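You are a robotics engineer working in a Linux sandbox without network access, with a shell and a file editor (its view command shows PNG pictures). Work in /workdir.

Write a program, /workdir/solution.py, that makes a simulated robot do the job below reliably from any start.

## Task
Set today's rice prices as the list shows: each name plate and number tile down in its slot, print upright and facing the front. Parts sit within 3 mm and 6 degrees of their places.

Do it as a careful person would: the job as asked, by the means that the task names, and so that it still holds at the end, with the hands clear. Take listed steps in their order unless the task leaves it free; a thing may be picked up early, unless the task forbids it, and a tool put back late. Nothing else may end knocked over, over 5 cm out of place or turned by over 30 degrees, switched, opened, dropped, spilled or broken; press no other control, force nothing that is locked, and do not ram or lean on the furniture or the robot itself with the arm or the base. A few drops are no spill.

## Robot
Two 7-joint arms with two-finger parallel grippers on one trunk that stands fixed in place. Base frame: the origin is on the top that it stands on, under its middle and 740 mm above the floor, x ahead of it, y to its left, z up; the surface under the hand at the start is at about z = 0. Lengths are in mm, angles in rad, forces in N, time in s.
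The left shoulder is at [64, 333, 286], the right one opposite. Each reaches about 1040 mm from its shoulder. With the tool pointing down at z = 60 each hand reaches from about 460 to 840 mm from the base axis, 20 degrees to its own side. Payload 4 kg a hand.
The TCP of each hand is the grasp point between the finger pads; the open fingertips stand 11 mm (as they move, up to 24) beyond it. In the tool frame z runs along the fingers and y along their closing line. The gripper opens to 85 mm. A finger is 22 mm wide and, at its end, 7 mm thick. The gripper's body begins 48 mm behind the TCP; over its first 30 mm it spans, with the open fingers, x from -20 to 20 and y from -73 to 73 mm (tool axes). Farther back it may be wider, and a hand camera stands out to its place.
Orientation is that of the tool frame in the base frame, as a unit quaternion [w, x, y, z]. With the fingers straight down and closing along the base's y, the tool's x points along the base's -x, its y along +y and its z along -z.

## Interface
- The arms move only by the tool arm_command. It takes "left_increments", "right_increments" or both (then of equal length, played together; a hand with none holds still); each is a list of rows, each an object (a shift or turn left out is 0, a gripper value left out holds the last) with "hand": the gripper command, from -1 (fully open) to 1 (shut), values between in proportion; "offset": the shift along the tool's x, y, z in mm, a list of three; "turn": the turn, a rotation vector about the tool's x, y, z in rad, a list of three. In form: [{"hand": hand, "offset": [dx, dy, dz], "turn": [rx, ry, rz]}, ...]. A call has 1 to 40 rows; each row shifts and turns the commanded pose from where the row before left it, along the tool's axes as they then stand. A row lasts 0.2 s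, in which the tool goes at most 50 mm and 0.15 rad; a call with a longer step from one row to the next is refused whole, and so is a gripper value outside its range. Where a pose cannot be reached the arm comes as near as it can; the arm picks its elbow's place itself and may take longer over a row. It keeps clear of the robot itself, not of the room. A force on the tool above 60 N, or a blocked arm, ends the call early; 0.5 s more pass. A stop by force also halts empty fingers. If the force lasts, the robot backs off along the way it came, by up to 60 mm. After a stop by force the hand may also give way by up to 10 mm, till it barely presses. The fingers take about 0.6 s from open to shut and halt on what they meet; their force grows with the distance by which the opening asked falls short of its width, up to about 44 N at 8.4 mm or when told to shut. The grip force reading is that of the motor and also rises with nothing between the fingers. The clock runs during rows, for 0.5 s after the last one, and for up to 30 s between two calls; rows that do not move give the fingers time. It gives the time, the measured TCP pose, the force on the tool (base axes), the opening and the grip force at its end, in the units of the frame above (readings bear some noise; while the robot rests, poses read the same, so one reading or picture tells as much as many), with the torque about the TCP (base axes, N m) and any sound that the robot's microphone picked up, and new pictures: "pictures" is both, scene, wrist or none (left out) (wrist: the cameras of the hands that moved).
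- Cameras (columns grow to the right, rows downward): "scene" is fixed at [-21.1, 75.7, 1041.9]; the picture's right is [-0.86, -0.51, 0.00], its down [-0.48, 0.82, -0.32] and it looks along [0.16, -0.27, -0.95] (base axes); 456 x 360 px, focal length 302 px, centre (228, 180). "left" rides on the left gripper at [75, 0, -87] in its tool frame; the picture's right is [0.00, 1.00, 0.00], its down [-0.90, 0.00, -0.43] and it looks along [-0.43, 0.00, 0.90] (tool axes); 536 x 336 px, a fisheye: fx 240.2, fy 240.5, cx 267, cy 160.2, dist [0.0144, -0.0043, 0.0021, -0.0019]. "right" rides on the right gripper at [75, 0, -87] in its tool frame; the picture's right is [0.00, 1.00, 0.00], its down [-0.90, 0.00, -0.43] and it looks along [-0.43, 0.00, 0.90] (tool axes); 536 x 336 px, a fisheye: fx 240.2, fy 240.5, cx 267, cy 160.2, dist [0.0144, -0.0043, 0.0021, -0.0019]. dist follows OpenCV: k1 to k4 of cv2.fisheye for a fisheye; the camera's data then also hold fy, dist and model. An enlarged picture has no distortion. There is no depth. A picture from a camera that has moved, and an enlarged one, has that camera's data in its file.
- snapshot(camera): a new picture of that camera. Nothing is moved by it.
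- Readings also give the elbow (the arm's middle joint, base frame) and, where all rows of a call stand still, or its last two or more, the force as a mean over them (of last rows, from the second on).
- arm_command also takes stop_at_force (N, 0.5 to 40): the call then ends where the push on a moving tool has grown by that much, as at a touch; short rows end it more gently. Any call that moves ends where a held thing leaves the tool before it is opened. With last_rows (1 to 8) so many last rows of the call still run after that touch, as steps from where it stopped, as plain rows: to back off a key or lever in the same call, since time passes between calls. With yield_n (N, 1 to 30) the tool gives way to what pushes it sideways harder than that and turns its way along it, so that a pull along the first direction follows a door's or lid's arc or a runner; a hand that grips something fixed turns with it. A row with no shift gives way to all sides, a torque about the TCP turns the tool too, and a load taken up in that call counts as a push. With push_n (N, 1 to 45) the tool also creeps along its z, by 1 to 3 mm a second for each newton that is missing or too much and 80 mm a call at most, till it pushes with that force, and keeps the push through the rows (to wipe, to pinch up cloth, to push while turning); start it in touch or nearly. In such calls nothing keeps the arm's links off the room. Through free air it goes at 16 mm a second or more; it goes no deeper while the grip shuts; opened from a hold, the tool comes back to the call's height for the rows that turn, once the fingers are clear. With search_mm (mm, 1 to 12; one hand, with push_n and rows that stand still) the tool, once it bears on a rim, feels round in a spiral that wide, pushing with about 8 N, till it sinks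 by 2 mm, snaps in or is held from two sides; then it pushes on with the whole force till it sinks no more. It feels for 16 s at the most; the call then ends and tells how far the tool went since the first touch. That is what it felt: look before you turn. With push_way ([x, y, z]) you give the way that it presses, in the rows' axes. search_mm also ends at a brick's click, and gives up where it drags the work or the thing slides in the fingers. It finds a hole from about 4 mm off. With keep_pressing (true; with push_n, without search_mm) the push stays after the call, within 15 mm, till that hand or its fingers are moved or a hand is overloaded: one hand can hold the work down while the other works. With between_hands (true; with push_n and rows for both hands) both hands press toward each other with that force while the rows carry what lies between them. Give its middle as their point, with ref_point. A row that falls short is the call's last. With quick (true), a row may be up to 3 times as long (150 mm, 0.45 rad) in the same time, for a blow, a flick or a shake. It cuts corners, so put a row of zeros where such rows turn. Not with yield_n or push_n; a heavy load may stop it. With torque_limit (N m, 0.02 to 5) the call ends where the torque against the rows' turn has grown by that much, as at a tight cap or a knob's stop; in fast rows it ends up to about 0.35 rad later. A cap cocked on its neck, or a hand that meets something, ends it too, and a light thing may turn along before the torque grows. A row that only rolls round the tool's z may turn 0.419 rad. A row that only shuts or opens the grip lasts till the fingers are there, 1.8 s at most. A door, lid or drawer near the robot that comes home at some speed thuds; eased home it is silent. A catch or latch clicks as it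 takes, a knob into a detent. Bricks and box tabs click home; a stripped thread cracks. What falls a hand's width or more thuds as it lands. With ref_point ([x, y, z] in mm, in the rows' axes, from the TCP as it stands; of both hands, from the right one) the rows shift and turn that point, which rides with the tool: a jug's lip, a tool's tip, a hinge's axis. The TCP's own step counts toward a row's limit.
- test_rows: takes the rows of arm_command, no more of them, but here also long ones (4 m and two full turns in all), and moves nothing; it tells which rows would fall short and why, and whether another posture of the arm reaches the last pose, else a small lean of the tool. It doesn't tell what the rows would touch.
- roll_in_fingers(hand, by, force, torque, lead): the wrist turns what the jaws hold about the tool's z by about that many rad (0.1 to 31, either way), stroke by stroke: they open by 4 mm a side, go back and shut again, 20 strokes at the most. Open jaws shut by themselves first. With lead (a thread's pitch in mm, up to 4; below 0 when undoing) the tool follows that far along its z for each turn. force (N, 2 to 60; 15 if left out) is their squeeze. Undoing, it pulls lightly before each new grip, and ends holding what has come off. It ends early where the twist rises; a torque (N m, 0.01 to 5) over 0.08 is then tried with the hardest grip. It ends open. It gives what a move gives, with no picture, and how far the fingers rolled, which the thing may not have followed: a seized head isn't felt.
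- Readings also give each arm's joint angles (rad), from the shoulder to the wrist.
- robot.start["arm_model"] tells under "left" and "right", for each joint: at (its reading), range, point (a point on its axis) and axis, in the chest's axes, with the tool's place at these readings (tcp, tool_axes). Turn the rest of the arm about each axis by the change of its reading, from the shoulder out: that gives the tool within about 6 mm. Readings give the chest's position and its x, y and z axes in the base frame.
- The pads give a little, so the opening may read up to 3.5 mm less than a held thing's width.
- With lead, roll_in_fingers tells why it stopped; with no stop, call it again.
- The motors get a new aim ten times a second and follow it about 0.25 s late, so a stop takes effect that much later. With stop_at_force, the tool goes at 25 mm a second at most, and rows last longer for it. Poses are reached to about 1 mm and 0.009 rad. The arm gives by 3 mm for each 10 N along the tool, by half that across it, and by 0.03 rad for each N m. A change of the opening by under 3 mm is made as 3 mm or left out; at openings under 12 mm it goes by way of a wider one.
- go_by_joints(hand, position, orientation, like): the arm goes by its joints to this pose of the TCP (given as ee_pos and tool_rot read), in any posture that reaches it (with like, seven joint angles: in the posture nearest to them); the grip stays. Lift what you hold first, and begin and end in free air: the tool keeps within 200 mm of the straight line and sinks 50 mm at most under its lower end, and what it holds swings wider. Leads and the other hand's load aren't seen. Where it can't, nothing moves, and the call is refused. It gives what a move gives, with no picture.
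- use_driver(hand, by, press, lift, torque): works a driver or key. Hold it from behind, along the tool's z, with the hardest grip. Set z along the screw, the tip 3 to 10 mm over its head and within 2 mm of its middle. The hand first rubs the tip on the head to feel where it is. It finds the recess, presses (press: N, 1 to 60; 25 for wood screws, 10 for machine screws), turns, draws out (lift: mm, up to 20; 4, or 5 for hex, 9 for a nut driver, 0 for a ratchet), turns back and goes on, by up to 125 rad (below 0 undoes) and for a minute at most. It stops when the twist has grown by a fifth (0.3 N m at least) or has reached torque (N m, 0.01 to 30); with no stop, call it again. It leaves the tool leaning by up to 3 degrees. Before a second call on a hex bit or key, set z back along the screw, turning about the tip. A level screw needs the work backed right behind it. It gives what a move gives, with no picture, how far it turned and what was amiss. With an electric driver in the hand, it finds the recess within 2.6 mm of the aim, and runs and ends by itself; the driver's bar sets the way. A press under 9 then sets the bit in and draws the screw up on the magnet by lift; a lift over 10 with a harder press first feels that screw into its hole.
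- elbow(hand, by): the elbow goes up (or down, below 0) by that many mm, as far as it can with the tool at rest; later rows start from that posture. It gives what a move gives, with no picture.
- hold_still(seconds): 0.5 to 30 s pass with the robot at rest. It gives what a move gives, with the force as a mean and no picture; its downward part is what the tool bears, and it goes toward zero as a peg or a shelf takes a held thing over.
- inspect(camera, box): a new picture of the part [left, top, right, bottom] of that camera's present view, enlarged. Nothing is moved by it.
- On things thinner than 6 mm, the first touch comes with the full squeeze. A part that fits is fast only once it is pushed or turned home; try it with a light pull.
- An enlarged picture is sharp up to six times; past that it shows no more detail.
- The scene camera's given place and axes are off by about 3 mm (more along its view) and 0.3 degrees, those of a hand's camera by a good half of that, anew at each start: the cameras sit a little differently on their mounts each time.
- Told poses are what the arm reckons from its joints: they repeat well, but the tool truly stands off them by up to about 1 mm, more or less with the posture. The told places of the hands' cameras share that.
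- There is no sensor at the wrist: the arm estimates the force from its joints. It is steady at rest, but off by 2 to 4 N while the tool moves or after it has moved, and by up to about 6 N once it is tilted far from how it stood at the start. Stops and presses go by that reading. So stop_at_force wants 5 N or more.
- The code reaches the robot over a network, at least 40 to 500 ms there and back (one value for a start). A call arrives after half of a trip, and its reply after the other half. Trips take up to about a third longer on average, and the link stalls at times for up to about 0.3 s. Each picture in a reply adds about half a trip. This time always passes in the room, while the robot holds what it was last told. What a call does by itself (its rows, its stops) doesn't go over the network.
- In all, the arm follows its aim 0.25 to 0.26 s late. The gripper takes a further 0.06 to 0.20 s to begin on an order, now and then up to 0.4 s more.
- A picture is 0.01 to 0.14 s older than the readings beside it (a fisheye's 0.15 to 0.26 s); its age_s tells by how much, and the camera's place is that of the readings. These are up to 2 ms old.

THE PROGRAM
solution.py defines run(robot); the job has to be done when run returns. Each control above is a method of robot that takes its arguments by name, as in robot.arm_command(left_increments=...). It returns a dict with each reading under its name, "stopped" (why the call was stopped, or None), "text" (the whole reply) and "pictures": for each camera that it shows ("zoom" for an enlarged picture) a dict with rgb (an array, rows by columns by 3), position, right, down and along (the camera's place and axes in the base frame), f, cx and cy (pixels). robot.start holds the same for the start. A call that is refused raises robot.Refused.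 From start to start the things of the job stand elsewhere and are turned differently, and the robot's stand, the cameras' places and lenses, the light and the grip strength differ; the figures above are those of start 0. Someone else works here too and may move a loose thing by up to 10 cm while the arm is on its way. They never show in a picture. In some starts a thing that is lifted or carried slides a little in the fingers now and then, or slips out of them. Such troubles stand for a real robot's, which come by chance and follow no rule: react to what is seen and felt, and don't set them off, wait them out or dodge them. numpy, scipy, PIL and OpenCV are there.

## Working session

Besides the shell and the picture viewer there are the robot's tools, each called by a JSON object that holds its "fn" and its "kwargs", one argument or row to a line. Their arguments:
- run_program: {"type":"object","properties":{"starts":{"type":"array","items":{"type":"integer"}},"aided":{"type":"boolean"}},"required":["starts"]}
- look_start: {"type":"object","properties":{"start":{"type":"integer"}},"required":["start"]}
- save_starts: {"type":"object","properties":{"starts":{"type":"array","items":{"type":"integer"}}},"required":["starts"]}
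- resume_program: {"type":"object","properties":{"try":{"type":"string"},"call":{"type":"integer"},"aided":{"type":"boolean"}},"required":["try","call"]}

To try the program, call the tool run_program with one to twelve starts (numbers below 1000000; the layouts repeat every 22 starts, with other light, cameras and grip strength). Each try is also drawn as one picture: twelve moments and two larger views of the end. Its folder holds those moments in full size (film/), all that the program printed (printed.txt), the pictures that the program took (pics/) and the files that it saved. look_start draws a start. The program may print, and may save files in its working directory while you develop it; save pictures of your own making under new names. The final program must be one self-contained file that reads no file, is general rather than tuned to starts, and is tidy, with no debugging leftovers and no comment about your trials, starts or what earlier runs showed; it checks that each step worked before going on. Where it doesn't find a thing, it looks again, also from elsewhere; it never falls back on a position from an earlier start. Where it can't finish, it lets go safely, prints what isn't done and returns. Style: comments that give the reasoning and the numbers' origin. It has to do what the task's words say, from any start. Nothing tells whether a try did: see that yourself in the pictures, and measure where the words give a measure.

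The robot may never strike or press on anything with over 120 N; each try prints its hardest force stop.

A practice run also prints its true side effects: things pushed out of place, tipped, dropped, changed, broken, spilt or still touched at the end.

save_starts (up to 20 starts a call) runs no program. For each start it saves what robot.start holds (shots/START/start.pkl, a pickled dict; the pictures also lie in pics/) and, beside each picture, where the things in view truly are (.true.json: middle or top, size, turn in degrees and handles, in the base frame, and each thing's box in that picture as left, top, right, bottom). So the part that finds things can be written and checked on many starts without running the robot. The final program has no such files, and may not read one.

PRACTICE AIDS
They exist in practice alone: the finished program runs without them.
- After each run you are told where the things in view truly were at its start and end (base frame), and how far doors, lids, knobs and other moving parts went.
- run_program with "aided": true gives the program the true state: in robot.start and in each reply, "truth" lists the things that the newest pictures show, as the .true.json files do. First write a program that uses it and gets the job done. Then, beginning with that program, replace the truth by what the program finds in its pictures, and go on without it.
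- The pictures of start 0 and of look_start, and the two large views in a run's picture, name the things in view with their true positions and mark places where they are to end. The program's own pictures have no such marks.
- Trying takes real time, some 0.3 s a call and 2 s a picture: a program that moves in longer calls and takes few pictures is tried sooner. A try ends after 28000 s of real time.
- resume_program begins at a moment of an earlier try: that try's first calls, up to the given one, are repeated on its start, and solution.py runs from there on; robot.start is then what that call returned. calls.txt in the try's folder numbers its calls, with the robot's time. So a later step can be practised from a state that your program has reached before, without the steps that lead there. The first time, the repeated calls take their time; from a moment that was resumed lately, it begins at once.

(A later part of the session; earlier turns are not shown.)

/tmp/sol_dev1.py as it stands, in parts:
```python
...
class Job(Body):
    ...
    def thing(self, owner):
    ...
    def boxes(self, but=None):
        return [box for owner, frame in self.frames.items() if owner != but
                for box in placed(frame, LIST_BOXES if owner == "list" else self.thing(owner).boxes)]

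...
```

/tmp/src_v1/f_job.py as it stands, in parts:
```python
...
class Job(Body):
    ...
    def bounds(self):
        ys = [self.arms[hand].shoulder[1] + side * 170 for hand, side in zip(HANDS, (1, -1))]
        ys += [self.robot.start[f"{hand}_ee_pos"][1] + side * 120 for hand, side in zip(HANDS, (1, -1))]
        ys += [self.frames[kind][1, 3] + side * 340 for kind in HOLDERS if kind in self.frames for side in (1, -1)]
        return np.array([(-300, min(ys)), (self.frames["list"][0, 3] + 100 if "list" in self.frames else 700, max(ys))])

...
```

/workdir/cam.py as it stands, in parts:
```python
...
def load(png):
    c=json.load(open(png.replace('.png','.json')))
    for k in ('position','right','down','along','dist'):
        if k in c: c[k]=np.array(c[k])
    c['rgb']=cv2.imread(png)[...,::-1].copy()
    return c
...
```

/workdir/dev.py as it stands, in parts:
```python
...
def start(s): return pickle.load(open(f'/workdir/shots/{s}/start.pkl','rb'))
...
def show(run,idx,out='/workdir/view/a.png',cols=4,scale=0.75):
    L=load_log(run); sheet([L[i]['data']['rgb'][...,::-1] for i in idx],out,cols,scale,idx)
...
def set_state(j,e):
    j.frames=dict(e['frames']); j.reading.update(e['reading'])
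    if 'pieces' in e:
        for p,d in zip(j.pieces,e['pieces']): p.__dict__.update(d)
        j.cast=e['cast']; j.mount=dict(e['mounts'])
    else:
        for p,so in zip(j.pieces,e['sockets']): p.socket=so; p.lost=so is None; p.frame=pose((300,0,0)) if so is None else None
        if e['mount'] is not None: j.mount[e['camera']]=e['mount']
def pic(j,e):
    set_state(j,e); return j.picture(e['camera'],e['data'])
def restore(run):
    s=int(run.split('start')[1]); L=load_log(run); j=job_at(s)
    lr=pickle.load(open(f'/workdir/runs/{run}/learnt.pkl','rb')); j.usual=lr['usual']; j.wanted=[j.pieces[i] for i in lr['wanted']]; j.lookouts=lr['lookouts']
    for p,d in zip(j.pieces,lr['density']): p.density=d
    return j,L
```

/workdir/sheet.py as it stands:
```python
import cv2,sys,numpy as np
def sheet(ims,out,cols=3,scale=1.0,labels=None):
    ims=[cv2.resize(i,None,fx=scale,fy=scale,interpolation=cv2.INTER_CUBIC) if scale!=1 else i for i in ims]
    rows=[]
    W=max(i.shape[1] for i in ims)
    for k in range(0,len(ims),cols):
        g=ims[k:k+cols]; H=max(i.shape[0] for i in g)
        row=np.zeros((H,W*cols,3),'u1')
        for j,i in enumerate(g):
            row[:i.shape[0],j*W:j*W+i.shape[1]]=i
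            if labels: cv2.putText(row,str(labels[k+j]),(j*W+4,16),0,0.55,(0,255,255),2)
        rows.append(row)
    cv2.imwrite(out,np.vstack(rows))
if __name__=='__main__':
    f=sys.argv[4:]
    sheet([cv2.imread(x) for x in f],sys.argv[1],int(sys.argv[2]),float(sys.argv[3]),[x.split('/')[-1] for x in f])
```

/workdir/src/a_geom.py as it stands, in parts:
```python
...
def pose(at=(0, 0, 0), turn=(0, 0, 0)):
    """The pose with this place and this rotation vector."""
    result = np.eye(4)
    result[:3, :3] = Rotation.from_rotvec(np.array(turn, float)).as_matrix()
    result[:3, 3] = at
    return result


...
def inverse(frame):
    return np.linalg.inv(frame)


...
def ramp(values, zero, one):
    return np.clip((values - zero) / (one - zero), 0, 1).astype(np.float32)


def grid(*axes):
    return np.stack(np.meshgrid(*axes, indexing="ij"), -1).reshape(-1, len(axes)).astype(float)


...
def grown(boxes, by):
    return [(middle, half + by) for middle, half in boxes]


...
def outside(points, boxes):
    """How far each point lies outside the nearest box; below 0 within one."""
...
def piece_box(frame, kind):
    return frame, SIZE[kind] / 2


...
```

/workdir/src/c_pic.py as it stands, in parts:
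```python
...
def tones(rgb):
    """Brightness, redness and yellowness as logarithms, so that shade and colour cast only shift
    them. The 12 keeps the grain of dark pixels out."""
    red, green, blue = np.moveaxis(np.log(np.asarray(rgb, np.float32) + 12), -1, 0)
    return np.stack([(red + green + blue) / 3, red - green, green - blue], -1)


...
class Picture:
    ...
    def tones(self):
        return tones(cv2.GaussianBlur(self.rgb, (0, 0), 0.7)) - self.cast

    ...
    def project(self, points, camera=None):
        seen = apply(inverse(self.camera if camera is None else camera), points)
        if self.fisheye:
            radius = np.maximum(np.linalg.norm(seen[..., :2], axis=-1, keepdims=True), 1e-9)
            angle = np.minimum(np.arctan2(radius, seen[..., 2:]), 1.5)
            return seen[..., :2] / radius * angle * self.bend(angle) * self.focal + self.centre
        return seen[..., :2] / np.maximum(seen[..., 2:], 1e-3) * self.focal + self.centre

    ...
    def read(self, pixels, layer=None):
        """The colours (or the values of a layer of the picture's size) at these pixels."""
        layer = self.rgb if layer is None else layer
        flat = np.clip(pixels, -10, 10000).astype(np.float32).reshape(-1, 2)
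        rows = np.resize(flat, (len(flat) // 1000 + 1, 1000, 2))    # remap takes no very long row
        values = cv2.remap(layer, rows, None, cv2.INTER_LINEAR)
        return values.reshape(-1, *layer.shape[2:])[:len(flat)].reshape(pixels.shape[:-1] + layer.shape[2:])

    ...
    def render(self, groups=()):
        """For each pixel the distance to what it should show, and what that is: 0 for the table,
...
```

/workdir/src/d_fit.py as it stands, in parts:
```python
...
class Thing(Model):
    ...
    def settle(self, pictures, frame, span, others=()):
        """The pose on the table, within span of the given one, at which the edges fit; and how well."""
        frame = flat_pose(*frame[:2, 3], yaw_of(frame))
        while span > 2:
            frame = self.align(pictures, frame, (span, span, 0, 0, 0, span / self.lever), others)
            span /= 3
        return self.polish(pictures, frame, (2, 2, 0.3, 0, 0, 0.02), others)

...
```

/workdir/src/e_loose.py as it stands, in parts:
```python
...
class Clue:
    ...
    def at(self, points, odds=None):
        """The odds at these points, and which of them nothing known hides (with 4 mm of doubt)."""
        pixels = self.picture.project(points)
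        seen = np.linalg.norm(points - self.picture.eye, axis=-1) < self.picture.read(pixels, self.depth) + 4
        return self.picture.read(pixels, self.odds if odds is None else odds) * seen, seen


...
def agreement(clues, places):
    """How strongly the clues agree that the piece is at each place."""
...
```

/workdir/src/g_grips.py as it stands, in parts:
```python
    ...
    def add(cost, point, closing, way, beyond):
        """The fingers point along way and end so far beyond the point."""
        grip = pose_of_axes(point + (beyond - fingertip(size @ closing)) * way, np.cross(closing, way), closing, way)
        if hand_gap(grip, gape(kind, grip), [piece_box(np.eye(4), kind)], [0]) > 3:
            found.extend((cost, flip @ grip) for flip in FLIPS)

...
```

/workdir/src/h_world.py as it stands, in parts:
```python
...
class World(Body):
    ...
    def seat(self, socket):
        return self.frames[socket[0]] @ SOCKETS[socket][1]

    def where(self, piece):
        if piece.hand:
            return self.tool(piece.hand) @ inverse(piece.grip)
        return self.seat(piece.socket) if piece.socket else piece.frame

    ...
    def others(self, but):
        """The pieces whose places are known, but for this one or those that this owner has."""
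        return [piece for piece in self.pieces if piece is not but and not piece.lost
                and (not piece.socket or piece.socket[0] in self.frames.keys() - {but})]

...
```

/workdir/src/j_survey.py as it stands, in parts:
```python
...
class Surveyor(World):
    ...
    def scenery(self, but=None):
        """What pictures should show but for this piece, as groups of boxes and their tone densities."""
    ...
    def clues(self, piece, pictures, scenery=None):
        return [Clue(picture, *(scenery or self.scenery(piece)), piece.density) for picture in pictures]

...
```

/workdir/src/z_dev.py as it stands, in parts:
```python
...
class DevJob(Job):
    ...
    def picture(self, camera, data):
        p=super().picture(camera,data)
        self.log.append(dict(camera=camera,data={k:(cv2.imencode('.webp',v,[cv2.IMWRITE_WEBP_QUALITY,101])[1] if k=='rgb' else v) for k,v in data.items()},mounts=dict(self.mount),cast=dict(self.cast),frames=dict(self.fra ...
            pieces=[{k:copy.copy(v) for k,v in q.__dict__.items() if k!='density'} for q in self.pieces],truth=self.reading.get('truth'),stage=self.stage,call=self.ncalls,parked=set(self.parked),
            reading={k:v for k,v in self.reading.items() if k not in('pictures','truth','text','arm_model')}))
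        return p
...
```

View /workdir/view/a.png

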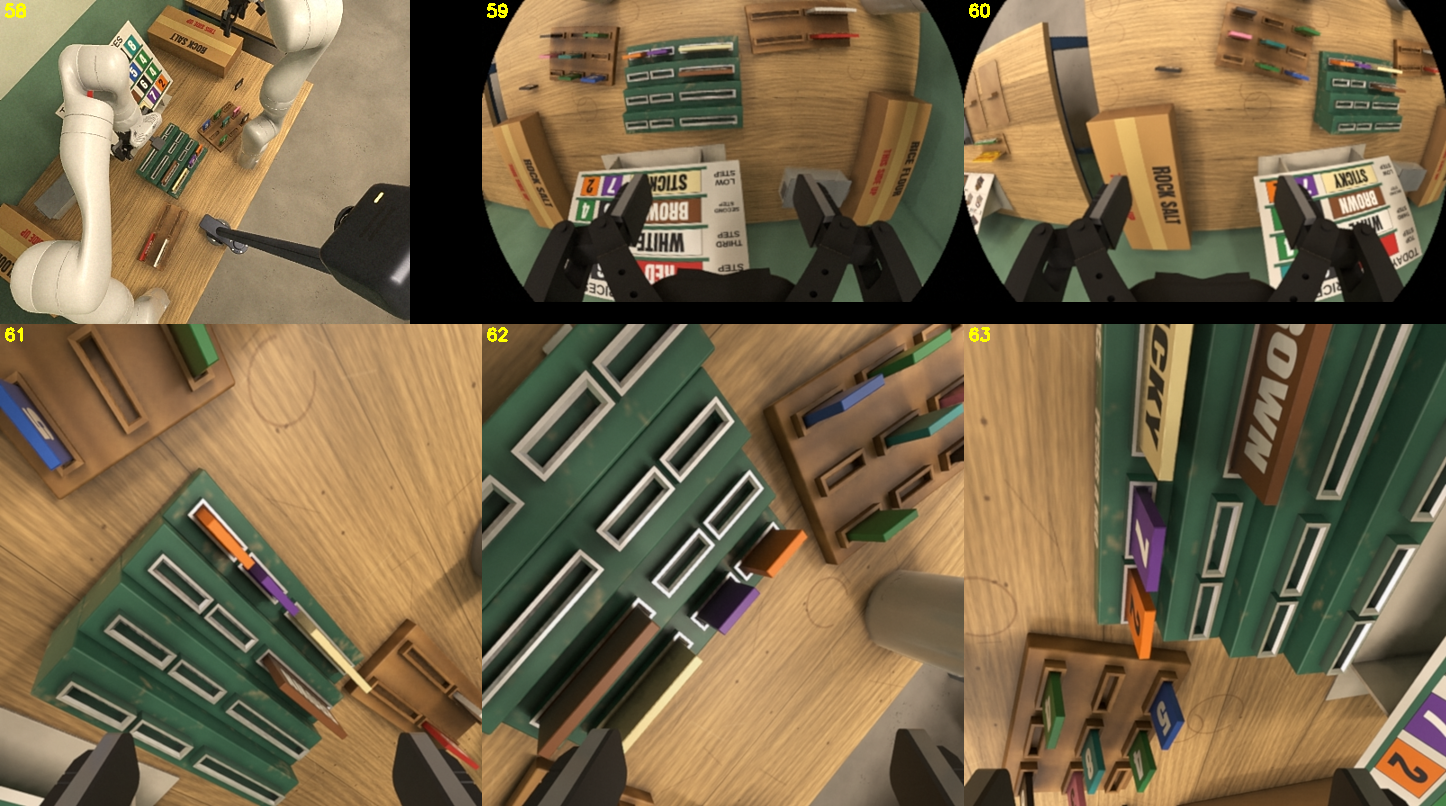

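```bash
cd /workdir && grep -n "SEARCH\|best_pose\|LOCATED\|TROUBLE\|not seen" runs/020_start34/out.txt | cut -c1-200 | sed -n 7,45p; grep -h LOCATED runs/01[56]*/out.txt runs/020*/out.txt | sed 's/.*against//' | cut -c1-60 | awk '{print $2 $1}' | sort | uniq -c | tr '\n' ' '; OMP_NUM_THREADS=1 python3 - <<'E'
from dev import *
show('020_start34',[49,50,51,103,104,105,118,119],cols=4,scale=0.7)
E
```

```text
89:[533s c250 p45] TROUBLE tile from seat 1: it slipped out of the fingers
91:[533s c250 p45] SEARCH from [179.12 141.18 149.39]
92:[579s c271 p51]   best_pose near [163.12 265.18  25.  ] n 3: 0.43 at [164.88 254.95  41.38] up [-0.98 -0.21 -0.01] | true number four tile [-0.6 -0.1  1.1] tilt 90/90
93:[592s c274 p52] LOCATED None against [0. 0. 0. 0.] | true number four tile [-0.6 -0.1  1.1] tilt 90/90
94:[592s c274 p52] TROUBLE tile from seat 1: no grip gets at it
103:[626s c285 p53] TROUBLE plate from seat 1: it slipped out of the fingers
105:[626s c285 p53] SEARCH from [279.89 599.55 128.49]
106:[660s c304 p59]   best_pose near [270.89 583.55  67.  ] n 3: 0.88 at [279.46 599.18  47.18] up [-0.01  0.    1.  ] | true white rice plate [ 1.7 -0.8  0.8] tilt 0/0
107:[660s c304 p59] LOCATED ('plate', 0) against [ 0. 18. 12. 18.] | true white rice plate [ 1.9 -0.9 -0.1] tilt 0/0
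143:[785s c368 p69] TROUBLE plate from seat 3: it was not where it had been
145:[785s c368 p69] SEARCH from [329.84 574.5   47.71]
146:[822s c388 p75]   best_pose near [313.84 558.5   53.  ] n 3: 0.61 at [328.2  575.13  47.58] up [ 0.   -0.32  0.95] | true red rice plate [-1.1  3.8  1.7] tilt 12/19
147:[845s c394 p77] LOCATED None against [ 2. 56. 10. 56.] | true red rice plate [ 1.1 -3.8  1.7] tilt 12/19
164:[894s c422 p81] TROUBLE tile from seat 9: it slipped out of the fingers
166:[894s c422 p81] SEARCH from [250.34 -97.34 127.64]
167:[932s c442 p87]   best_pose near [213.34 -92.34  32.  ] n 3: 0.46 at [231.13 -96.55  33.99] up [-0.01  1.   -0.01] | true number six tile [-0.6  0.   0.8] tilt 90/91
168:[932s c442 p87] LOCATED None against [ 0. 54. 42. 54.] | true number six tile [ 0.6 -0.   0.8] tilt 90/91
208:plate from seat 4: it is not seen to stand right
209:[1108s c520 p99] SEARCH from [202.88 295.81  73.74]
210:[1144s c541 p105]   best_pose near [207.88 300.81  88.  ] n 3: 0.42 at [203.81 295.78  70.65] up [ 0.01 -0.    1.  ] | true brown rice plate [0.7 1.2 3.4] tilt 5/1
211:[1144s c541 p105] LOCATED ('board', 3) against [ 0. 36.  7. 29.] | true brown rice plate [0.6 2.2 0.3] tilt 5/0
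212:[1144s c541 p105] TROUBLE tile from seat 1: no grip gets at it, and it cannot be dragged out
229:plate from seat 4: it is not seen to stand right
230:[1217s c560 p109] SEARCH from [203.36 296.03  73.71]
231:[1249s c578 p115]   best_pose near [208.36 301.03  88.  ] n 3: 0.43 at [207.82 294.91  72.62] up [ 0.   -0.02  1.  ] | true brown rice plate [-0.1  2.8  1.4] tilt 5/1
232:[1270s c583 p116] LOCATED None against [ 0. 18.  9. 18.] | true brown rice plate [ 0.1 -2.8  1.4] tilt 5/1
238:[1309s c600 p120] TROUBLE plate from seat 4: the board was not where it had been
245:[1339s c616 p124] TROUBLE tile from seat 1: no grip gets at it, and it cannot be dragged out
259:[1368s c620 p125] TROUBLE tile from seat 1: no grip gets at it, and it cannot be dragged out
     47 0.[       1 0.[0.       1 1.[       2 2.[       1 3.[       1 4.[       1 43.[25. 
```

View /workdir/view/a.png

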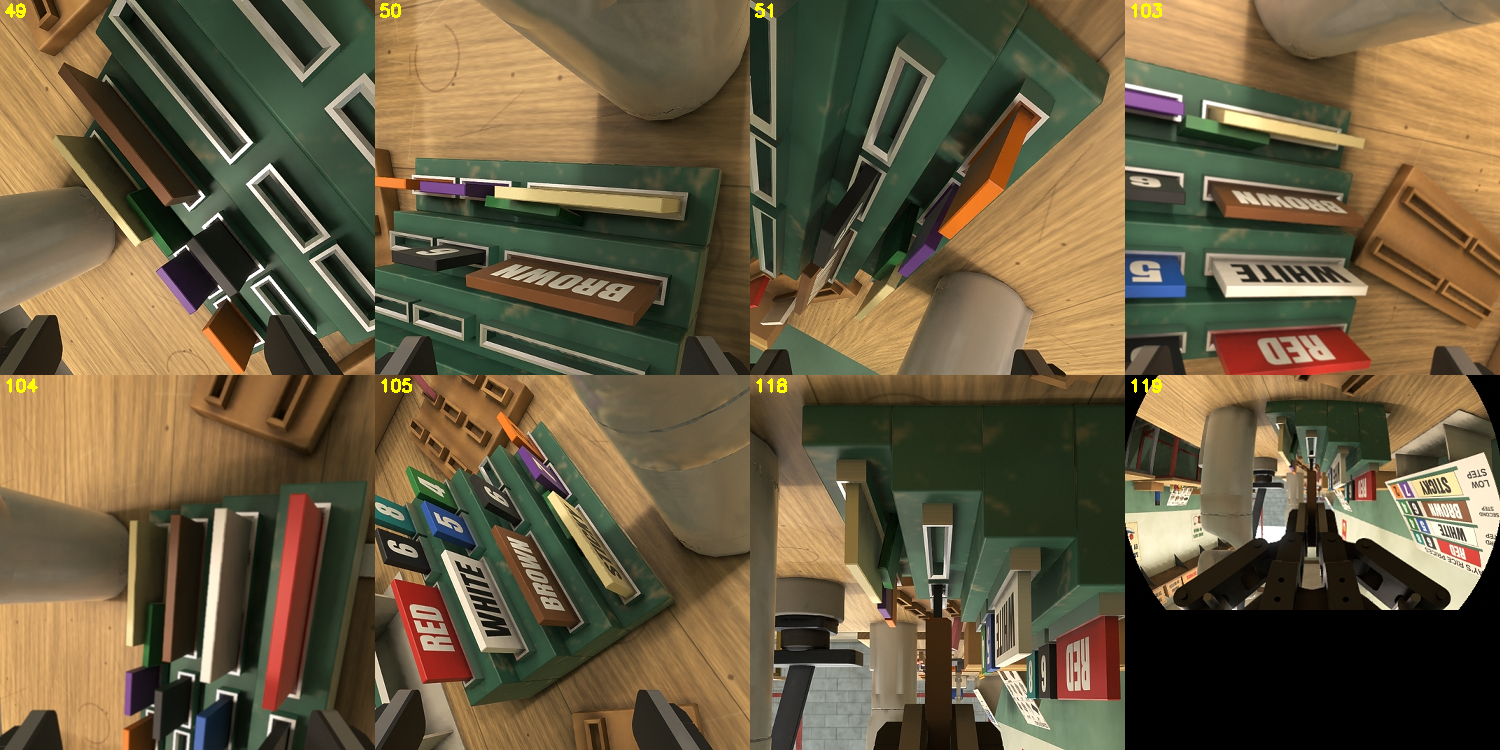

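```bash
cd /workdir && cat t26.py | head -40; cat > t52.py <<'E'
# benchmark of the leads
from dev import *
import re, t26, copy
NAMES13=['white','sticky','red rice','brown','four','seven','six','two','eight','three','five','four','six']
def cases(run):
    j,L=restore(run); out=open(f'runs/{run}/out.txt').read(); seen=set()
    lr=pickle.load(open(f'runs/{run}/learnt.pkl','rb')); e0=L[lr['nalbum']]
    over=[]
    for e in L[:3]:
        set_state(j,e); j.cast=e0['cast']; j.mount=dict(e0['mounts']); over.append(j.picture(e['camera'],e['data']))
    set_state(j,L[0]); j.frames=dict(e0['frames']); first_scenery=j.scenery()
    if CAL:
        j.mount=dict(e0['mounts']); j.mount['scene']=np.eye(4); m=scene_mount(j,over[0]); over[0].camera=over[0].told@m; over[0].eye=over[0].camera[:3,3]
    for x in re.finditer(r"p(\d+)\] SEARCH from \[([^\]]*)\]",out):
        i,src=int(x[1]),np.array(x[2].split(),float)
        if x[2] in seen or 'slipped' not in out[:x.start()].split('\n')[-2] or i+4>len(L): continue
        seen.add(x[2]); E=L[i+1:i+4]
        if CAL: E[0]['mounts']['scene']=m
        P=[pic(j,e) for e in E]
        k=min([k for k,p in enumerate(j.pieces) if p.lost],key=lambda k:np.linalg.norm(j.pieces[k].frame[:3,3]-src))
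        T=[t for e in L[i+1:i+12] for t in e['truth'] or [] if NAMES13[k] in t['name']]
        T=[t for t in T if not any(np.linalg.norm(j.where(q)[:3,3]-t['centre'])<8 for q in j.others(j.pieces[k]))]
        if T: yield f'{run[1:3]}_{run[9:]}.{i} {NAMES13[k]}',dict(after=j.clues(j.pieces[k],P),before=j.clues(j.pieces[k],over,first_scenery),last=src,true=np.array(T[0]['centre']),boxes=j.boxes(),xmax=j.bounds()[1,0],kind=j.pieces[k].kind)
def scene_mount(j,picture):
    before,after=[],[]
    for owner,frame in j.frames.items():
        G,su=j.thing(owner).settle([picture],frame,18,j.boxes(but=owner))
        if su>0.4: before.append(frame[:3,3]); after.append(G[:3,3])
    d=np.array(after)-before; shift=np.median(d,0); print('   scene',shift,(d-shift)[:,:2].ravel().round())
    return inverse(picture.told)@pose(-shift)@picture.told
CAL=1
if __name__=='__main__':
    for run in sys.argv[1:]:
        C=dict(cases(run))
        for c in C.values():
            for q in c['after']+c['before']: q.picture.data=dict(q.picture.data,rgb=None); q.picture.rgb=q.picture.rgb.astype('u1')
        pickle.dump(C,open(f'/tmp/leads_{run}.pkl','wb')); print(run,list(C))
E
OMP_NUM_THREADS=1 python3 t52.py 015_start12 015_start15 015_start16 016_start17 016_start18 016_start19 020_start22 020_start23 020_start33 020_start34
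```

```text
# loose pieces offline with the real classes
from dev import *
def surveyed(s,L):
    j=job_at(s,cls=Surveyor); cells,T=pickle.load(open(f'/tmp/col_{s}.pkl','rb'))
    mounts={e['camera']:e['mount'] for e in L if e['mount'] is not None}
    j.album=[pic(j,e) for e in L[:12]]; j.overview=j.album[:3]; set_state(j,L[12]); j.mount.update(mounts)
    j.cells=list(cells)
    for q,t in zip(j.pieces,T): q.tone=t[0]
    j.match(); j.learn_scenery(); return j
def cases(starts):
  for s in starts:
    L=load_log(f'009_start{s}'); j=surveyed(s,L)
    for d in sorted({e['extra']['drop'] for e in L if 'drop' in e['extra']}):
        E=[e for e in L if e['extra'].get('drop')==d]; near=[e for e in E if e['extra']['view']=='near']
        if near: yield s,d,j,j.pieces[E[0]['extra']['piece']],[e for e in E if e['extra']['view']=='far'],near
if __name__=='__main__':
  ims=[];lab=[];out=[]
  for s,d,j,piece,far,near in cases(map(int,sys.argv[1:])):
    t=time.time(); true=near[0]['extra']['true']; tc=np.array(true['centre'])
    P=[pic(j,e) for e in near]
    F,sure=j.best_pose(piece,P,tc+(12,-9,0))
    # false alarms: the same pictures, asking for the pieces still in their holders far away
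    rng=np.random.default_rng(d); fa=[]
    for q in rng.permutation([q for q in j.pieces if q.socket and np.linalg.norm(j.where(q)[:3,3]-tc)>170])[:1]:
        so=q.socket; q.rest(pose(tc),lost=True); piece.rest(F); fa.append((j.pieces.index(q),round(float(j.best_pose(q,P,tc+(12,-9,0))[1]),2))); q.rest(None,so)
    piece.rest(F); piece.against=np.zeros(4)
    for p in P: piece.learn(against_flips(p,piece.kind,piece.frame,j.boxes(but=piece)))
    F=piece.frame
    print(s,d,true['name'][:12],'n',len(P),f'sure {sure:.2f}','false',fa,'err',F[:3,3]-tc,'tilt',round(np.degrees(np.arccos(abs(F[2,2])))),true['tilt'],'against',piece.against,f'{time.time()-t:.1f}s',flush=True)
    M=piece_model(piece.kind); p=min(P,key=lambda p:unit(apply(inverse(F),p.eye))[1]); im=draw(p,M.edges,F,placed(F,M.boxes))
    a,b=p.project(apply(F,[[0,-3.5,0],[0,-3.5,40]])).astype(int); cv2.arrowedLine(im,tuple(a),tuple(b),(0,255,255) if apply(inverse(F),p.eye)[1]<0 else (255,0,0),2)
    im=np.pad(im,((120,120),(120,120),(0,0))); ims.append(im[a[1]:a[1]+240,a[0]:a[0]+240,::-1]); lab.append(f"{s}.{d}")
    out.append((s,d,j.pieces.index(piece),F,piece.against.copy(),near[-1]['frames'],near[-1]['sockets'],tc))
  sheet(ims,f'view/a{sys.argv[1]}.png',6,1,lab); pickle.dump(out,open(f'/tmp/loose_{sys.argv[1]}.pkl','wb'))
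   scene [ 4.89  0.71 -0.06] [ 1.  0.  0. -0. -0.  0.]
015_start12 ['15_12.12 sticky', '15_12.30 two', '15_12.62 white', '15_12.69 five']
   scene [ 2.58 -3.48  0.25] [-2.  4.  0. -0. -0.  0.  1. -0.]
015_start15 ['15_15.18 two', '15_15.52 white', '15_15.72 four', '15_15.83 six']
   scene [ 1.73 -3.87  0.5 ] [-0.  3.  0.  0.  1. -0. -2. -0.]
015_start16 ['15_16.15 seven', '15_16.42 six', '15_16.78 red rice', '15_16.91 eight']
   scene [ 0.7  -0.39 -0.06] [ 3.  0. -3. -5.  0.  0.]
016_start17 ['16_17.12 sticky', '16_17.53 six', '16_17.67 eight']
   scene [1.83 5.83 0.5 ] [-2. -0.  0.  0.  1.  3.]
016_start18 ['16_18.18 two']
   scene [ 0.09 -1.76  0.48] [ 4. -0. -0.  0.  0. -1. -2.  0.]
016_start19 ['16_19.30 white']
   scene [ 7.   -3.95  0.2 ] [ 0.  2. -0. -0.  0.  0.]
020_start22 ['20_22.12 sticky', '20_22.39 brown', '20_22.57 six', '20_22.95 four', '20_22.107 red rice']
   scene [4.41 8.64 0.04] [-1. -3.  1.  1.  0.  0.]
020_start23 ['20_23.18 two', '20_23.46 five', '20_23.66 six', '20_23.92 eight']
   scene [ 0.54 -2.64 -0.14] [-1.  6.  1.  0. -3. -0.  2. -1.]
020_start33 ['20_33.30 six', '20_33.44 four', '20_33.53 white', '20_33.80 red rice']
   scene [-1.17  4.47  0.24] [-0. -1.  1. -1.  0.  1. -1.  1.]
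020_start34 ['20_34.12 sticky', '20_34.45 four', '20_34.53 white', '20_34.81 six']
```

```bash
cd /workdir && cat > t53.py <<'E'
from dev import *
import dev
C={}
for f in sorted(glob.glob('/tmp/leads_*.pkl')): C.update(pickle.load(open(f,'rb')))
def ev(clue,places,mm,floor,dil=0):
    k=clue.picture.focal[0]/np.linalg.norm(places.mean(0)-clue.picture.eye)
    m=cv2.GaussianBlur(np.maximum(clue.odds,floor),(0,0),mm*k)
    if dil: m=cv2.dilate(m,np.ones((3,3)),iterations=dil)
    return clue.at(places,m)
def old(c,places): return agreement(c['after'],places)-np.maximum(agreement(c['before'],places),0)
def make(mm,sat,dil,prior,pw=1):
    def f(c,places):
        tot=0;n=0
        for a,b in zip(c['after'],c['before']):
            k=a.picture.focal[0]/np.linalg.norm(c['last']-a.picture.eye)
            new=np.maximum(a.odds-np.maximum(cv2.dilate(b.odds,np.ones((dil,dil))),0),0)
            e,s=a.at(places,cv2.GaussianBlur(new,(0,0),mm*k))
            tot=tot+e/(e+sat)-0.25*s; n=n+s
        sc=tot/np.sqrt(np.maximum(n,2))
        return sc*(1-prior*ramp(c['height'],25,45))
    return f
V={'old':old,'oldp':lambda c,p:old(c,p)*(1-0.6*ramp(c['height'],25,45))}
for a in [(4,.2,3,.6),(6,.15,3,.6),(6,.3,3,.6),(9,.15,3,.6),(6,.15,5,.6),(6,.15,3,0),(9,.3,3,.6)]: V[str(a)]=make(*a)
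R=[]
for name,c in C.items():
    last=c['last']; places=grid(np.arange(-450,450,7)+last[0],np.arange(-450,450,7)+last[1],np.arange(4,140,7)); places=places[(places[:,0]>0)&(places[:,0]<c['xmax'])]
    w=1/(1+(np.linalg.norm(places-last,axis=1)/500)**2); c['height']=np.minimum(outside(places,c['boxes']),places[:,2]); row=[]
    for f in V.values():
        s=f(c,places)*w
        for r in range(1,21):
            p=places[s.argmax()]
            if np.linalg.norm((p-c['true'])[:2])<55: break
            s=s*(np.linalg.norm((places-p)[:,:2],axis=1)>45)
        row.append(r)
    del c['height']
    R.append(row); print(f'{name:20}',round(np.linalg.norm((c['true']-last)[:2])),row,flush=True)
print(list(V)); print(np.mean(R,0))
E
OMP_NUM_THREADS=1 python3 t53.py
```

```text
15_12.12 sticky      29 [1, 1, 1, 1, 1, 1, 1, 1, 1]
15_12.30 two         151 [1, 1, 1, 1, 1, 1, 1, 1, 1]
15_12.62 white       22 [1, 1, 1, 1, 1, 1, 1, 1, 1]
15_12.69 five        31 [1, 1, 1, 1, 1, 1, 1, 1, 1]
15_15.18 two         77 [1, 1, 1, 1, 1, 1, 1, 1, 1]
15_15.52 white       16 [1, 1, 1, 1, 1, 1, 1, 1, 1]
15_15.72 four        133 [1, 1, 1, 1, 1, 1, 1, 1, 1]
15_15.83 six         1 [1, 1, 3, 4, 4, 4, 5, 4, 8]
15_16.15 seven       210 [1, 1, 1, 1, 1, 1, 1, 1, 1]
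15_16.42 six         70 [1, 1, 1, 1, 1, 1, 1, 1, 1]
15_16.78 red rice    3 [1, 1, 1, 1, 1, 1, 1, 1, 1]
15_16.91 eight       5 [1, 1, 1, 1, 1, 1, 1, 1, 1]
16_17.12 sticky      55 [1, 1, 1, 1, 1, 1, 1, 1, 1]
16_17.53 six         32 [1, 1, 1, 1, 1, 1, 1, 1, 1]
16_17.67 eight       23 [1, 1, 1, 1, 1, 1, 1, 1, 1]
16_18.18 two         2 [1, 1, 1, 1, 1, 1, 1, 1, 1]
16_19.30 white       69 [1, 1, 1, 1, 1, 1, 1, 1, 1]
20_22.12 sticky      42 [1, 1, 1, 1, 1, 1, 1, 1, 1]
20_22.39 brown       1 [2, 2, 2, 2, 2, 2, 2, 2, 2]
20_22.57 six         222 [11, 13, 9, 8, 20, 20, 8, 8, 20]
20_22.95 four        79 [1, 1, 1, 1, 1, 1, 1, 1, 1]
20_22.107 red rice   22 [1, 1, 2, 2, 1, 1, 2, 1, 1]
20_23.18 two         242 [1, 1, 1, 1, 1, 1, 1, 1, 1]
20_23.46 five        50 [1, 1, 1, 1, 1, 1, 1, 1, 1]
20_23.66 six         120 [1, 1, 2, 2, 1, 1, 2, 2, 1]
20_23.92 eight       1 [1, 1, 1, 1, 1, 1, 1, 1, 1]
20_33.30 six         102 [1, 1, 1, 1, 1, 1, 1, 1, 1]
20_33.44 four        28 [1, 1, 1, 1, 1, 1, 1, 1, 1]
20_33.53 white       35 [1, 1, 1, 1, 1, 1, 1, 1, 1]
20_33.80 red rice    6 [1, 1, 1, 1, 1, 1, 1, 1, 1]
20_34.12 sticky      209 [1, 1, 1, 1, 1, 1, 1, 1, 1]
20_34.45 four        116 [1, 1, 1, 1, 1, 1, 1, 1, 1]
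20_34.53 white       2 [1, 1, 1, 1, 1, 1, 1, 1, 1]
20_34.81 six         18 [1, 1, 1, 1, 1, 1, 1, 1, 1]
['old', 'oldp', '(4, 0.2, 3, 0.6)', '(6, 0.15, 3, 0.6)', '(6, 0.3, 3, 0.6)', '(9, 0.15, 3, 0.6)', '(6, 0.15, 5, 0.6)', '(6, 0.15, 3, 0)', '(9, 0.3, 3, 0.6)']
[1.32 1.38 1.38 1.38 1.68 1.68 1.41 1.35 1.79]
```

```bash
cd /workdir && OMP_NUM_THREADS=1 python3 - <<'E'
from dev import *
c=pickle.load(open('/tmp/leads_020_start22.pkl','rb'))['20_22.57 six']; ims=[]
for q in c['after']:
    im=q.picture.rgb.copy(); im[q.odds>0.3]=(255,0,255); u=q.picture.project(c['true']).astype(int); cv2.circle(im,tuple(u),25,(0,255,255),1); ims.append(cv2.resize(im[...,::-1],(536,336)))
for q in c['after']:
    u=q.picture.project(c['true']).astype(int); a=q.picture.rgb[u[1]-20:u[1]+20,u[0]-16:u[0]+16]; o=np.dstack([(q.odds[u[1]-20:u[1]+20,u[0]-16:u[0]+16]+1)*127]*3).astype('u1')
    ims.append(cv2.resize(np.hstack([a,o])[...,::-1],(536,336),interpolation=cv2.INTER_NEAREST)); print(tones(a.reshape(-1,3)[a.sum(2).argmin()])-q.picture.cast)
sheet(ims,'/workdir/view/a.png',3,0.9,range(6))
j,L=restore('020_start22'); set_state(j,L[20]); print([ (k,p.tone) for k,p in enumerate(j.pieces) if k in (6,12)])
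E
```

```text
[3.29 0.84 0.63]
[3.6  0.33 0.66]
[4.3  0.21 0.28]
[(6, array([4.5 , 0.06, 0.08], dtype=float32)), (12, array([4.18, 0.06, 0.1 ], dtype=float32))]
```

View /workdir/view/a.png

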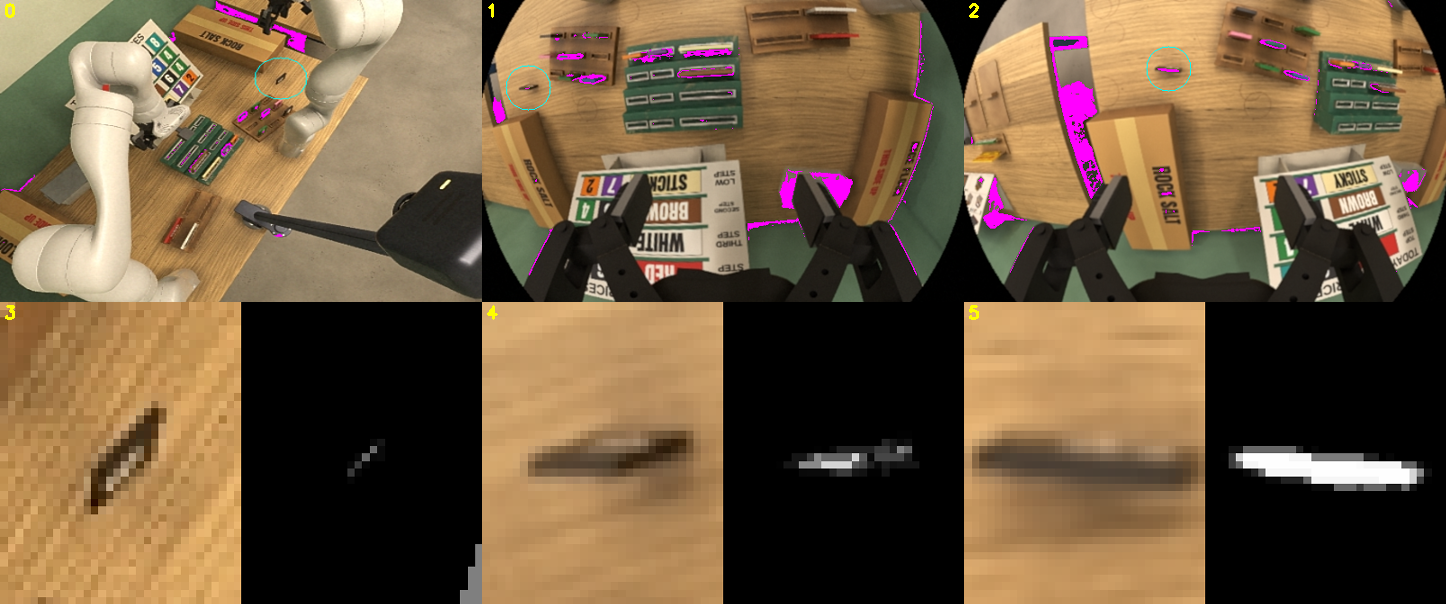

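```bash
cd /workdir && python3 - <<'E'
s=open('t52.py').read()
s=s.replace("kind=j.pieces[k].kind)","kind=j.pieces[k].kind,moved=[piece_box(F,q.kind) for q in j.pieces if q.socket!=q.home for F in [j.seat(q.home)]+([] if q.lost else [j.where(q)])])").replace("CAL=1","CAL=int(os.environ.get('CAL',1))").replace("leads_{run}","leads{CAL}_{run}").replace("; print('   scene',shift,(d-shift)[:,:2].ravel().round())","").replace("; print(run,list(C))","")
open('t52.py','w').write(s)
s=open('t53.py').read()
s=s.replace("/tmp/leads_*","/tmp/leads'+sys.argv[1]+'_*")
a=s.index("V={"); b=s.index("R=[]")
s=s[:a]+'''import copy
def novel(c):
    if 'nov' not in c:
        c['nov']=[]
        for a,b in zip(c['after'],c['before']):
            for q in (a,b): q.picture.rgb=q.picture.rgb.astype('f4')
            old,new=b.picture.tones(),a.picture.tones(); new=new-np.median((new-old)[b.odds!=0],axis=0); k=np.ones((5,5))
            beyond=np.maximum(new-cv2.dilate(old,k),cv2.erode(old,k)-new)
            q=copy.copy(a); q.odds=(2*ramp((beyond*(0.5,1,1)).max(-1),0.03,0.2)-1)*(a.picture.render([grown(c['moved'],6)])[1]==0); q.odds=q.odds.astype('f4'); c['nov'].append(q)
    return c['nov']
V={'old':old,'chg':lambda c,p:agreement(novel(c),p),'sum':lambda c,p:old(c,p)+agreement(novel(c),p),'sum2':lambda c,p:old(c,p)+2*agreement(novel(c),p)}
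'''+s[b:]
s=s.replace("row.append(r)","row.append(r); sc.append(round(float(s.max()),2))").replace("row=[]","row=[]; sc=[]").replace("row,flush","row,sc,flush")
open('t53.py','w').write(s)
E
RUNS="015_start12 015_start15 015_start16 016_start17 016_start18 016_start19 020_start22 020_start23 020_start33 020_start34"; export OMP_NUM_THREADS=1; rm /tmp/leads_*
(CAL=0 python3 t52.py $RUNS; python3 t53.py 0 > /tmp/l0.txt) & (CAL=1 python3 t52.py $RUNS; python3 t53.py 1 > /tmp/l1.txt); wait; paste /tmp/l0.txt <(cut -c22- /tmp/l1.txt)
```

```text
15_12.12 sticky      29 [1, 1, 1, 1] [1.24, 1.35, 2.48, 3.79]	29 [1, 1, 1, 1] [1.24, 1.29, 2.43, 3.66]
15_12.30 two         151 [1, 1, 1, 1] [1.59, 1.52, 3.07, 4.59]	151 [1, 1, 1, 1] [1.58, 1.47, 2.98, 4.43]
15_12.62 white       22 [1, 1, 1, 1] [1.39, 1.38, 2.77, 4.15]	22 [1, 1, 1, 1] [1.39, 1.38, 2.77, 4.15]
15_12.69 five        31 [1, 1, 1, 1] [1.7, 1.7, 3.4, 5.1]	31 [1, 1, 1, 1] [1.7, 1.7, 3.4, 5.1]
15_15.18 two         77 [1, 1, 1, 1] [1.56, 0.95, 2.39, 3.34]	77 [1, 1, 1, 1] [1.58, 0.88, 2.35, 3.22]
15_15.52 white       16 [1, 1, 1, 1] [1.32, 1.25, 2.5, 3.75]	16 [1, 1, 1, 1] [1.41, 1.33, 2.65, 3.98]
15_15.72 four        133 [1, 1, 1, 1] [1.49, 1.5, 2.98, 4.48]	133 [1, 1, 1, 1] [1.49, 1.5, 2.99, 4.49]
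15_15.83 six         1 [1, 1, 1, 1] [0.95, 1.06, 1.91, 2.94]	1 [1, 1, 1, 1] [1.06, 0.96, 1.81, 2.74]
15_16.15 seven       210 [1, 1, 1, 1] [1.11, 1.42, 2.51, 3.9]	210 [1, 1, 1, 1] [1.21, 1.42, 2.6, 3.99]
15_16.42 six         70 [1, 1, 1, 1] [1.66, 1.63, 3.29, 4.93]	70 [1, 1, 1, 1] [1.66, 1.62, 3.28, 4.9]
15_16.78 red rice    3 [1, 1, 1, 1] [1.28, 1.62, 2.89, 4.51]	3 [1, 1, 1, 1] [1.25, 1.62, 2.85, 4.44]
15_16.91 eight       5 [1, 3, 1, 1] [1.04, 0.73, 1.36, 1.98]	5 [1, 4, 1, 1] [1.1, 0.67, 1.3, 1.83]
16_17.12 sticky      55 [1, 1, 1, 1] [1.65, 1.65, 3.29, 4.94]	55 [1, 1, 1, 1] [1.65, 1.65, 3.29, 4.94]
16_17.53 six         32 [1, 1, 1, 1] [1.43, 1.6, 2.35, 3.71]	32 [1, 1, 1, 1] [1.42, 1.6, 2.33, 3.66]
16_17.67 eight       23 [1, 1, 1, 1] [0.74, 1.58, 2.32, 3.9]	23 [1, 1, 1, 1] [0.76, 1.58, 2.34, 3.92]
16_18.18 two         2 [1, 20, 1, 2] [1.54, 0.0, 1.53, 1.53]	2 [1, 20, 1, 1] [1.6, 0.0, 1.6, 1.6]
16_19.30 white       69 [1, 1, 1, 1] [1.62, 1.6, 3.21, 4.8]	69 [1, 1, 1, 1] [1.62, 1.6, 3.21, 4.8]
20_22.12 sticky      42 [1, 1, 1, 1] [1.66, 1.14, 2.71, 3.85]	42 [1, 1, 1, 1] [1.68, 1.0, 2.61, 3.62]
20_22.39 brown       1 [15, 5, 7, 5] [0.28, 0.11, 0.27, 0.27]	1 [2, 4, 3, 4] [0.39, 0.11, 0.37, 0.37]
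20_22.57 six         222 [12, 1, 1, 1] [0.18, 1.08, 1.0, 2.07]	222 [11, 1, 1, 1] [0.18, 1.21, 1.11, 2.31]
20_22.95 four        79 [1, 1, 1, 1] [1.43, 1.62, 2.98, 4.55]	79 [1, 1, 1, 1] [1.46, 1.62, 3.02, 4.57]
20_22.107 red rice   22 [1, 1, 1, 1] [1.3, 1.61, 2.76, 4.37]	22 [1, 9, 1, 1] [1.2, 0.31, 2.62, 4.14]
20_23.18 two         242 [1, 1, 1, 1] [0.83, 1.22, 1.84, 2.88]	242 [1, 1, 1, 1] [0.97, 1.19, 2.16, 3.35]
20_23.46 five        50 [1, 1, 1, 1] [1.5, 1.59, 3.05, 4.62]	50 [1, 1, 1, 1] [1.57, 1.6, 3.15, 4.74]
20_23.66 six         120 [1, 1, 1, 1] [1.2, 1.21, 2.41, 3.62]	120 [1, 1, 1, 1] [1.2, 1.21, 2.41, 3.62]
20_23.92 eight       1 [1, 1, 1, 1] [0.6, 0.61, 1.01, 1.55]	1 [1, 1, 1, 1] [0.85, 0.9, 1.2, 2.05]
20_33.30 six         102 [1, 1, 1, 1] [1.58, 1.59, 3.17, 4.76]	102 [1, 1, 1, 1] [1.58, 1.59, 3.17, 4.76]
20_33.44 four        28 [1, 1, 1, 1] [1.68, 1.64, 3.31, 4.95]	28 [1, 1, 1, 1] [1.68, 1.63, 3.3, 4.93]
20_33.53 white       35 [1, 1, 1, 1] [1.64, 1.68, 3.26, 4.89]	35 [1, 1, 1, 1] [1.64, 1.68, 3.26, 4.89]
20_33.80 red rice    6 [1, 1, 1, 1] [1.69, 1.69, 3.38, 5.07]	6 [1, 1, 1, 1] [1.69, 1.69, 3.38, 5.07]
20_34.12 sticky      209 [1, 1, 1, 1] [1.41, 1.38, 2.75, 4.13]	209 [1, 1, 1, 1] [1.41, 1.38, 2.76, 4.13]
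20_34.45 four        116 [1, 1, 1, 1] [1.13, 0.97, 1.7, 2.29]	116 [1, 1, 1, 1] [1.13, 0.97, 1.7, 2.29]
20_34.53 white       2 [1, 1, 1, 1] [1.27, 1.11, 1.26, 2.11]	2 [1, 1, 1, 1] [1.27, 1.11, 1.26, 2.11]
20_34.81 six         18 [1, 1, 1, 1] [1.62, 1.65, 3.13, 4.7]	18 [1, 1, 1, 1] [1.62, 1.65, 3.11, 4.71]
['old', 'chg', 'sum', 'sum2']	 'sum2']
[1.74 1.74 1.18 1.15]	
```

```bash
cd /workdir && grep -h " fit .*tilt [3-9]/" runs/020_start*/out.txt runs/01[56]_start*/out.txt | cut -c1-150 | head -30; sed -n '/678s c277/q;p' runs/020_start33/out.txt | tail -14 | cut -c1-190; cat runs/016*/out.txt runs/020*/out.txt | grep -A13 "\] check" | grep " fit " | awk '{print $5}' | sort -n | head -30 | tr '\n' ' '
```

```text
[1379s c631 p125]   fit 0.75 [-1.3  0.5  5.7] [-0.6 -1.9 -0.3] | true number two tile [ 1.   2.3 -5.6] tilt 5/2
[1387s c634 p126]   fit 0.71 [-2.9  0.2  4. ] [-1.5 -2.3 -0.2] | true number two tile [ 2.9  2.9 -3.8] tilt 5/3
[1392s c637 p127]   fit 0.36 [-3.8  0.2 14.4] [-0.3 -6.9 -0.1] | true number two tile [  1.9   2.8 -14.7] tilt 5/7
[1399s c640 p128]   fit 0.58 [  5.6  -0.  -13.4] [ 0.1 -8.3  0.8] | true number two tile [-3.6  2.9 14.1] tilt 5/8
[1840s c813 p183]   fit 0.76 [-1.5  0.5  5.9] [-0.5 -1.9 -0.2] | true number two tile [ 1.5  1.8 -5.8] tilt 5/2
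[1851s c819 p185]   fit 0.47 [ -5.7  -0.3 -15.1] [ 0.3 -4.5  0.2] | true number two tile [ 6.9  2.3 14.7] tilt 5/5
[1855s c822 p186]   fit 0.51 [-5.2  0.2 -4.1] [-0.8 -6.1  0.1] | true number two tile [5.6 1.8 3.7] tilt 5/6
[2136s c943 p223]   fit 0.76 [-1.5  0.5  5.9] [-0.5 -1.9 -0.2] | true number two tile [ 1.8  1.6 -5.9] tilt 5/2
[2147s c949 p225]   fit 0.46 [ -5.6  -0.3 -14.9] [ 0.2 -4.8  0.2] | true number two tile [ 7.1  2.3 14.4] tilt 5/5
[2151s c952 p226]   fit 0.48 [ -6.7   0.2 -15.7] [-0.   5.2 -0.2] | true number two tile [ 5.5  2.1 16.5] tilt 5/5
[2253s c978 p233]   fit 0.82 [ 0.6 -0.4  1.1] [0.1 0.4 0.2] | true number two tile [-0.2  0.3 -0.7] tilt 5/5
[1412s c583 p99]   fit 0.46 [-0.3 -0.8 -5.3] [0.9 0.8 0.6] | true white rice plate [ 0.3 -0.4  4.9] tilt 5/1
[1421s c586 p100]   fit 0.64 [-0.4 -1.7 -1.9] [ 1.3 -0.5 -0.6] | true white rice plate [ 0.7 -0.1  1.7] tilt 5/1
[1677s c669 p113]   fit 0.41 [-0.1 -0.6 -3.6] [0.5 0.4 0.4] | true white rice plate [-0.8 -2.5  3.2] tilt 5/1
[1071s c506 p96]   fit 0.38 [ 1.6 -0.4  9.5] [-0.1  2.2  0.9] | true brown rice plate [-1.3  4.  -9.3] tilt 5/2
[1085s c512 p98]   fit 0.09 [ -4.1  -0.8 -16.7] [ 0.6 -5.9  0.5] | true brown rice plate [ 5.5  4.5 16.5] tilt 5/6
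[1108s c520 p99]   fit 0.30 [ -6.3   0.1 -15. ] [-0.2  1.3 -0. ] | true brown rice plate [ 6.6  2.1 15.4] tilt 5/1
[1188s c547 p106]   fit 0.49 [1.2 0.5 7. ] [-0.7  1.   0.2] | true brown rice plate [-2.2  1.9 -7. ] tilt 5/1
[1197s c550 p107]   fit 0.29 [  3.1   0.  -12.3] [-0.8 -0.5 -0.3] | true brown rice plate [-4.4  2.8 12.7] tilt 5/1
[1202s c553 p108]   fit 0.00 [ -4.8  -0.8 -17.9] [ 0.7 -5.3 -0. ] | true brown rice plate [ 5.1  3.7 17.7] tilt 5/5
[1217s c560 p109]   fit 0.20 [  3.2  -0.4 -15.6] [ 0.2  7.3 -0.9] | true brown rice plate [-4.4  2.1 15.5] tilt 5/7
[1286s c587 p117]   fit 0.48 [0.1 0.2 0.6] [0.4 0.1 0.7] | true brown rice plate [ 0.  -3.   0.8] tilt 5/1
[1332s c579 p132]   fit 0.17 [-0.7 -0.2 -5.7] [ 0.2 -2.5  0.1] | true number six tile [ 1.8 -0.6  6.2] tilt 5/2
[1341s c583 p133]   fit 0.34 [ 0.1 -0.1 -9.2] [ 0.1 -0.2 -0. ] | true number six tile [ 0.9 -1.3  9.7] tilt 5/0
[1350s c587 p134]   fit 0.00 [ 4.3  0.  14.3] [0.  0.5 0. ] | true number six tile [ -3.7  -0.7 -14.1] tilt 5/0
[1355s c590 p135]   fit 0.11 [  0.3  -0.1 -13.5] [-0.3  5.3  0.7] | true number six tile [-1.1 -0.8 13.7] tilt 5/5
[1696s c725 p180]   fit 0.44 [ 0.2 -0.  -0.6] [-1.1  0.3  0.3] | true number six tile [-0.1  0.8  0.6] tilt 5/5
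[745s c304 p59]   fit 0.00 [-0.   0.2  0.2] [-0.1 -0.  -0.3] | true white rice plate [-0.7  0.7 -0.4] tilt 9/8
[814s c327 p66]   fit 0.38 [ 0.8 -0.2  1.6] [-0.1 -0.6  0.1] | true white rice plate [-1.7  1.1 -1.5] tilt 9/8
[821s c400 p75]   fit 0.64 [ 1.4 -0.4  1.4] [-0.5 -0.1  0.3] | true number four tile [-1.3  0.5 -1.4] tilt 9/9
[535s c234 p44]    CALL arm_command: it slipped out of the fingers
[535s c234 p44] TROUBLE tile from seat 8: it slipped out of the fingers
tile from seat 8: it slipped out of the fingers
[535s c234 p44] SEARCH from [ 348.49 -498.52  128.68]
[594s c254 p50]   best_pose near [ 325.49 -472.52   53.  ] n 3: 0.74 at [ 327.73 -479.41   34.53] up [-0.01  1.   -0.  ] | true number four tile [ 0.3 -0.5 -0.4] tilt 90/90
[594s c254 p50] LOCATED None against [ 1. 37.  1. 36.] | true number four tile [ 0.3 -0.5 -0.4] tilt 90/90
[594s c254 p50] --- take tile from seat 8 right cost 13.2 grip at [ 0. 17.  0.] way [-0. -1.  0.] closing [0. 0. 1.]
[630s c258 p51]   fit 0.65 [-0.3 -0.6  0.5] [ 0.3 -0.3 -1. ] | true number four tile [ 0.6  0.  -0.9] tilt 90/90
[634s c259 p51]   feel short 0.6 [-0.   0.2  0.6] [ 0.1 -0.1 -0.1] f [-0.6, 0.1, 1.8] None
[638s c262 p51]   feel short 0.7 [ 0.5 -0.5  0.1] [-0.2  0.1 -0.1] f [1.1, -1.8, 0.9] None
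[642s c264 p51] SHOW
[646s c266 p51]    CALL go_by_joints: it found no way there; nothing moved
[668s c276 p52]   gauged True ['left'] [-0.5  2.4  0. ] [  31.2 -177.3    0. ] against [ 1. 54. 15. 55.] | true number four tile [-0.  -3.6 -0.2] tilt 90/90
[668s c276 p52] HAND OVER
0.00 0.09 0.25 0.29 0.30 0.30 0.31 0.32 0.33 0.34 0.35 0.36 0.36 0.37 0.37 0.37 0.38 0.38 0.38 0.38 0.39 0.41 0.41 0.41 0.42 0.42 0.43 0.43 0.43 0.44 
```

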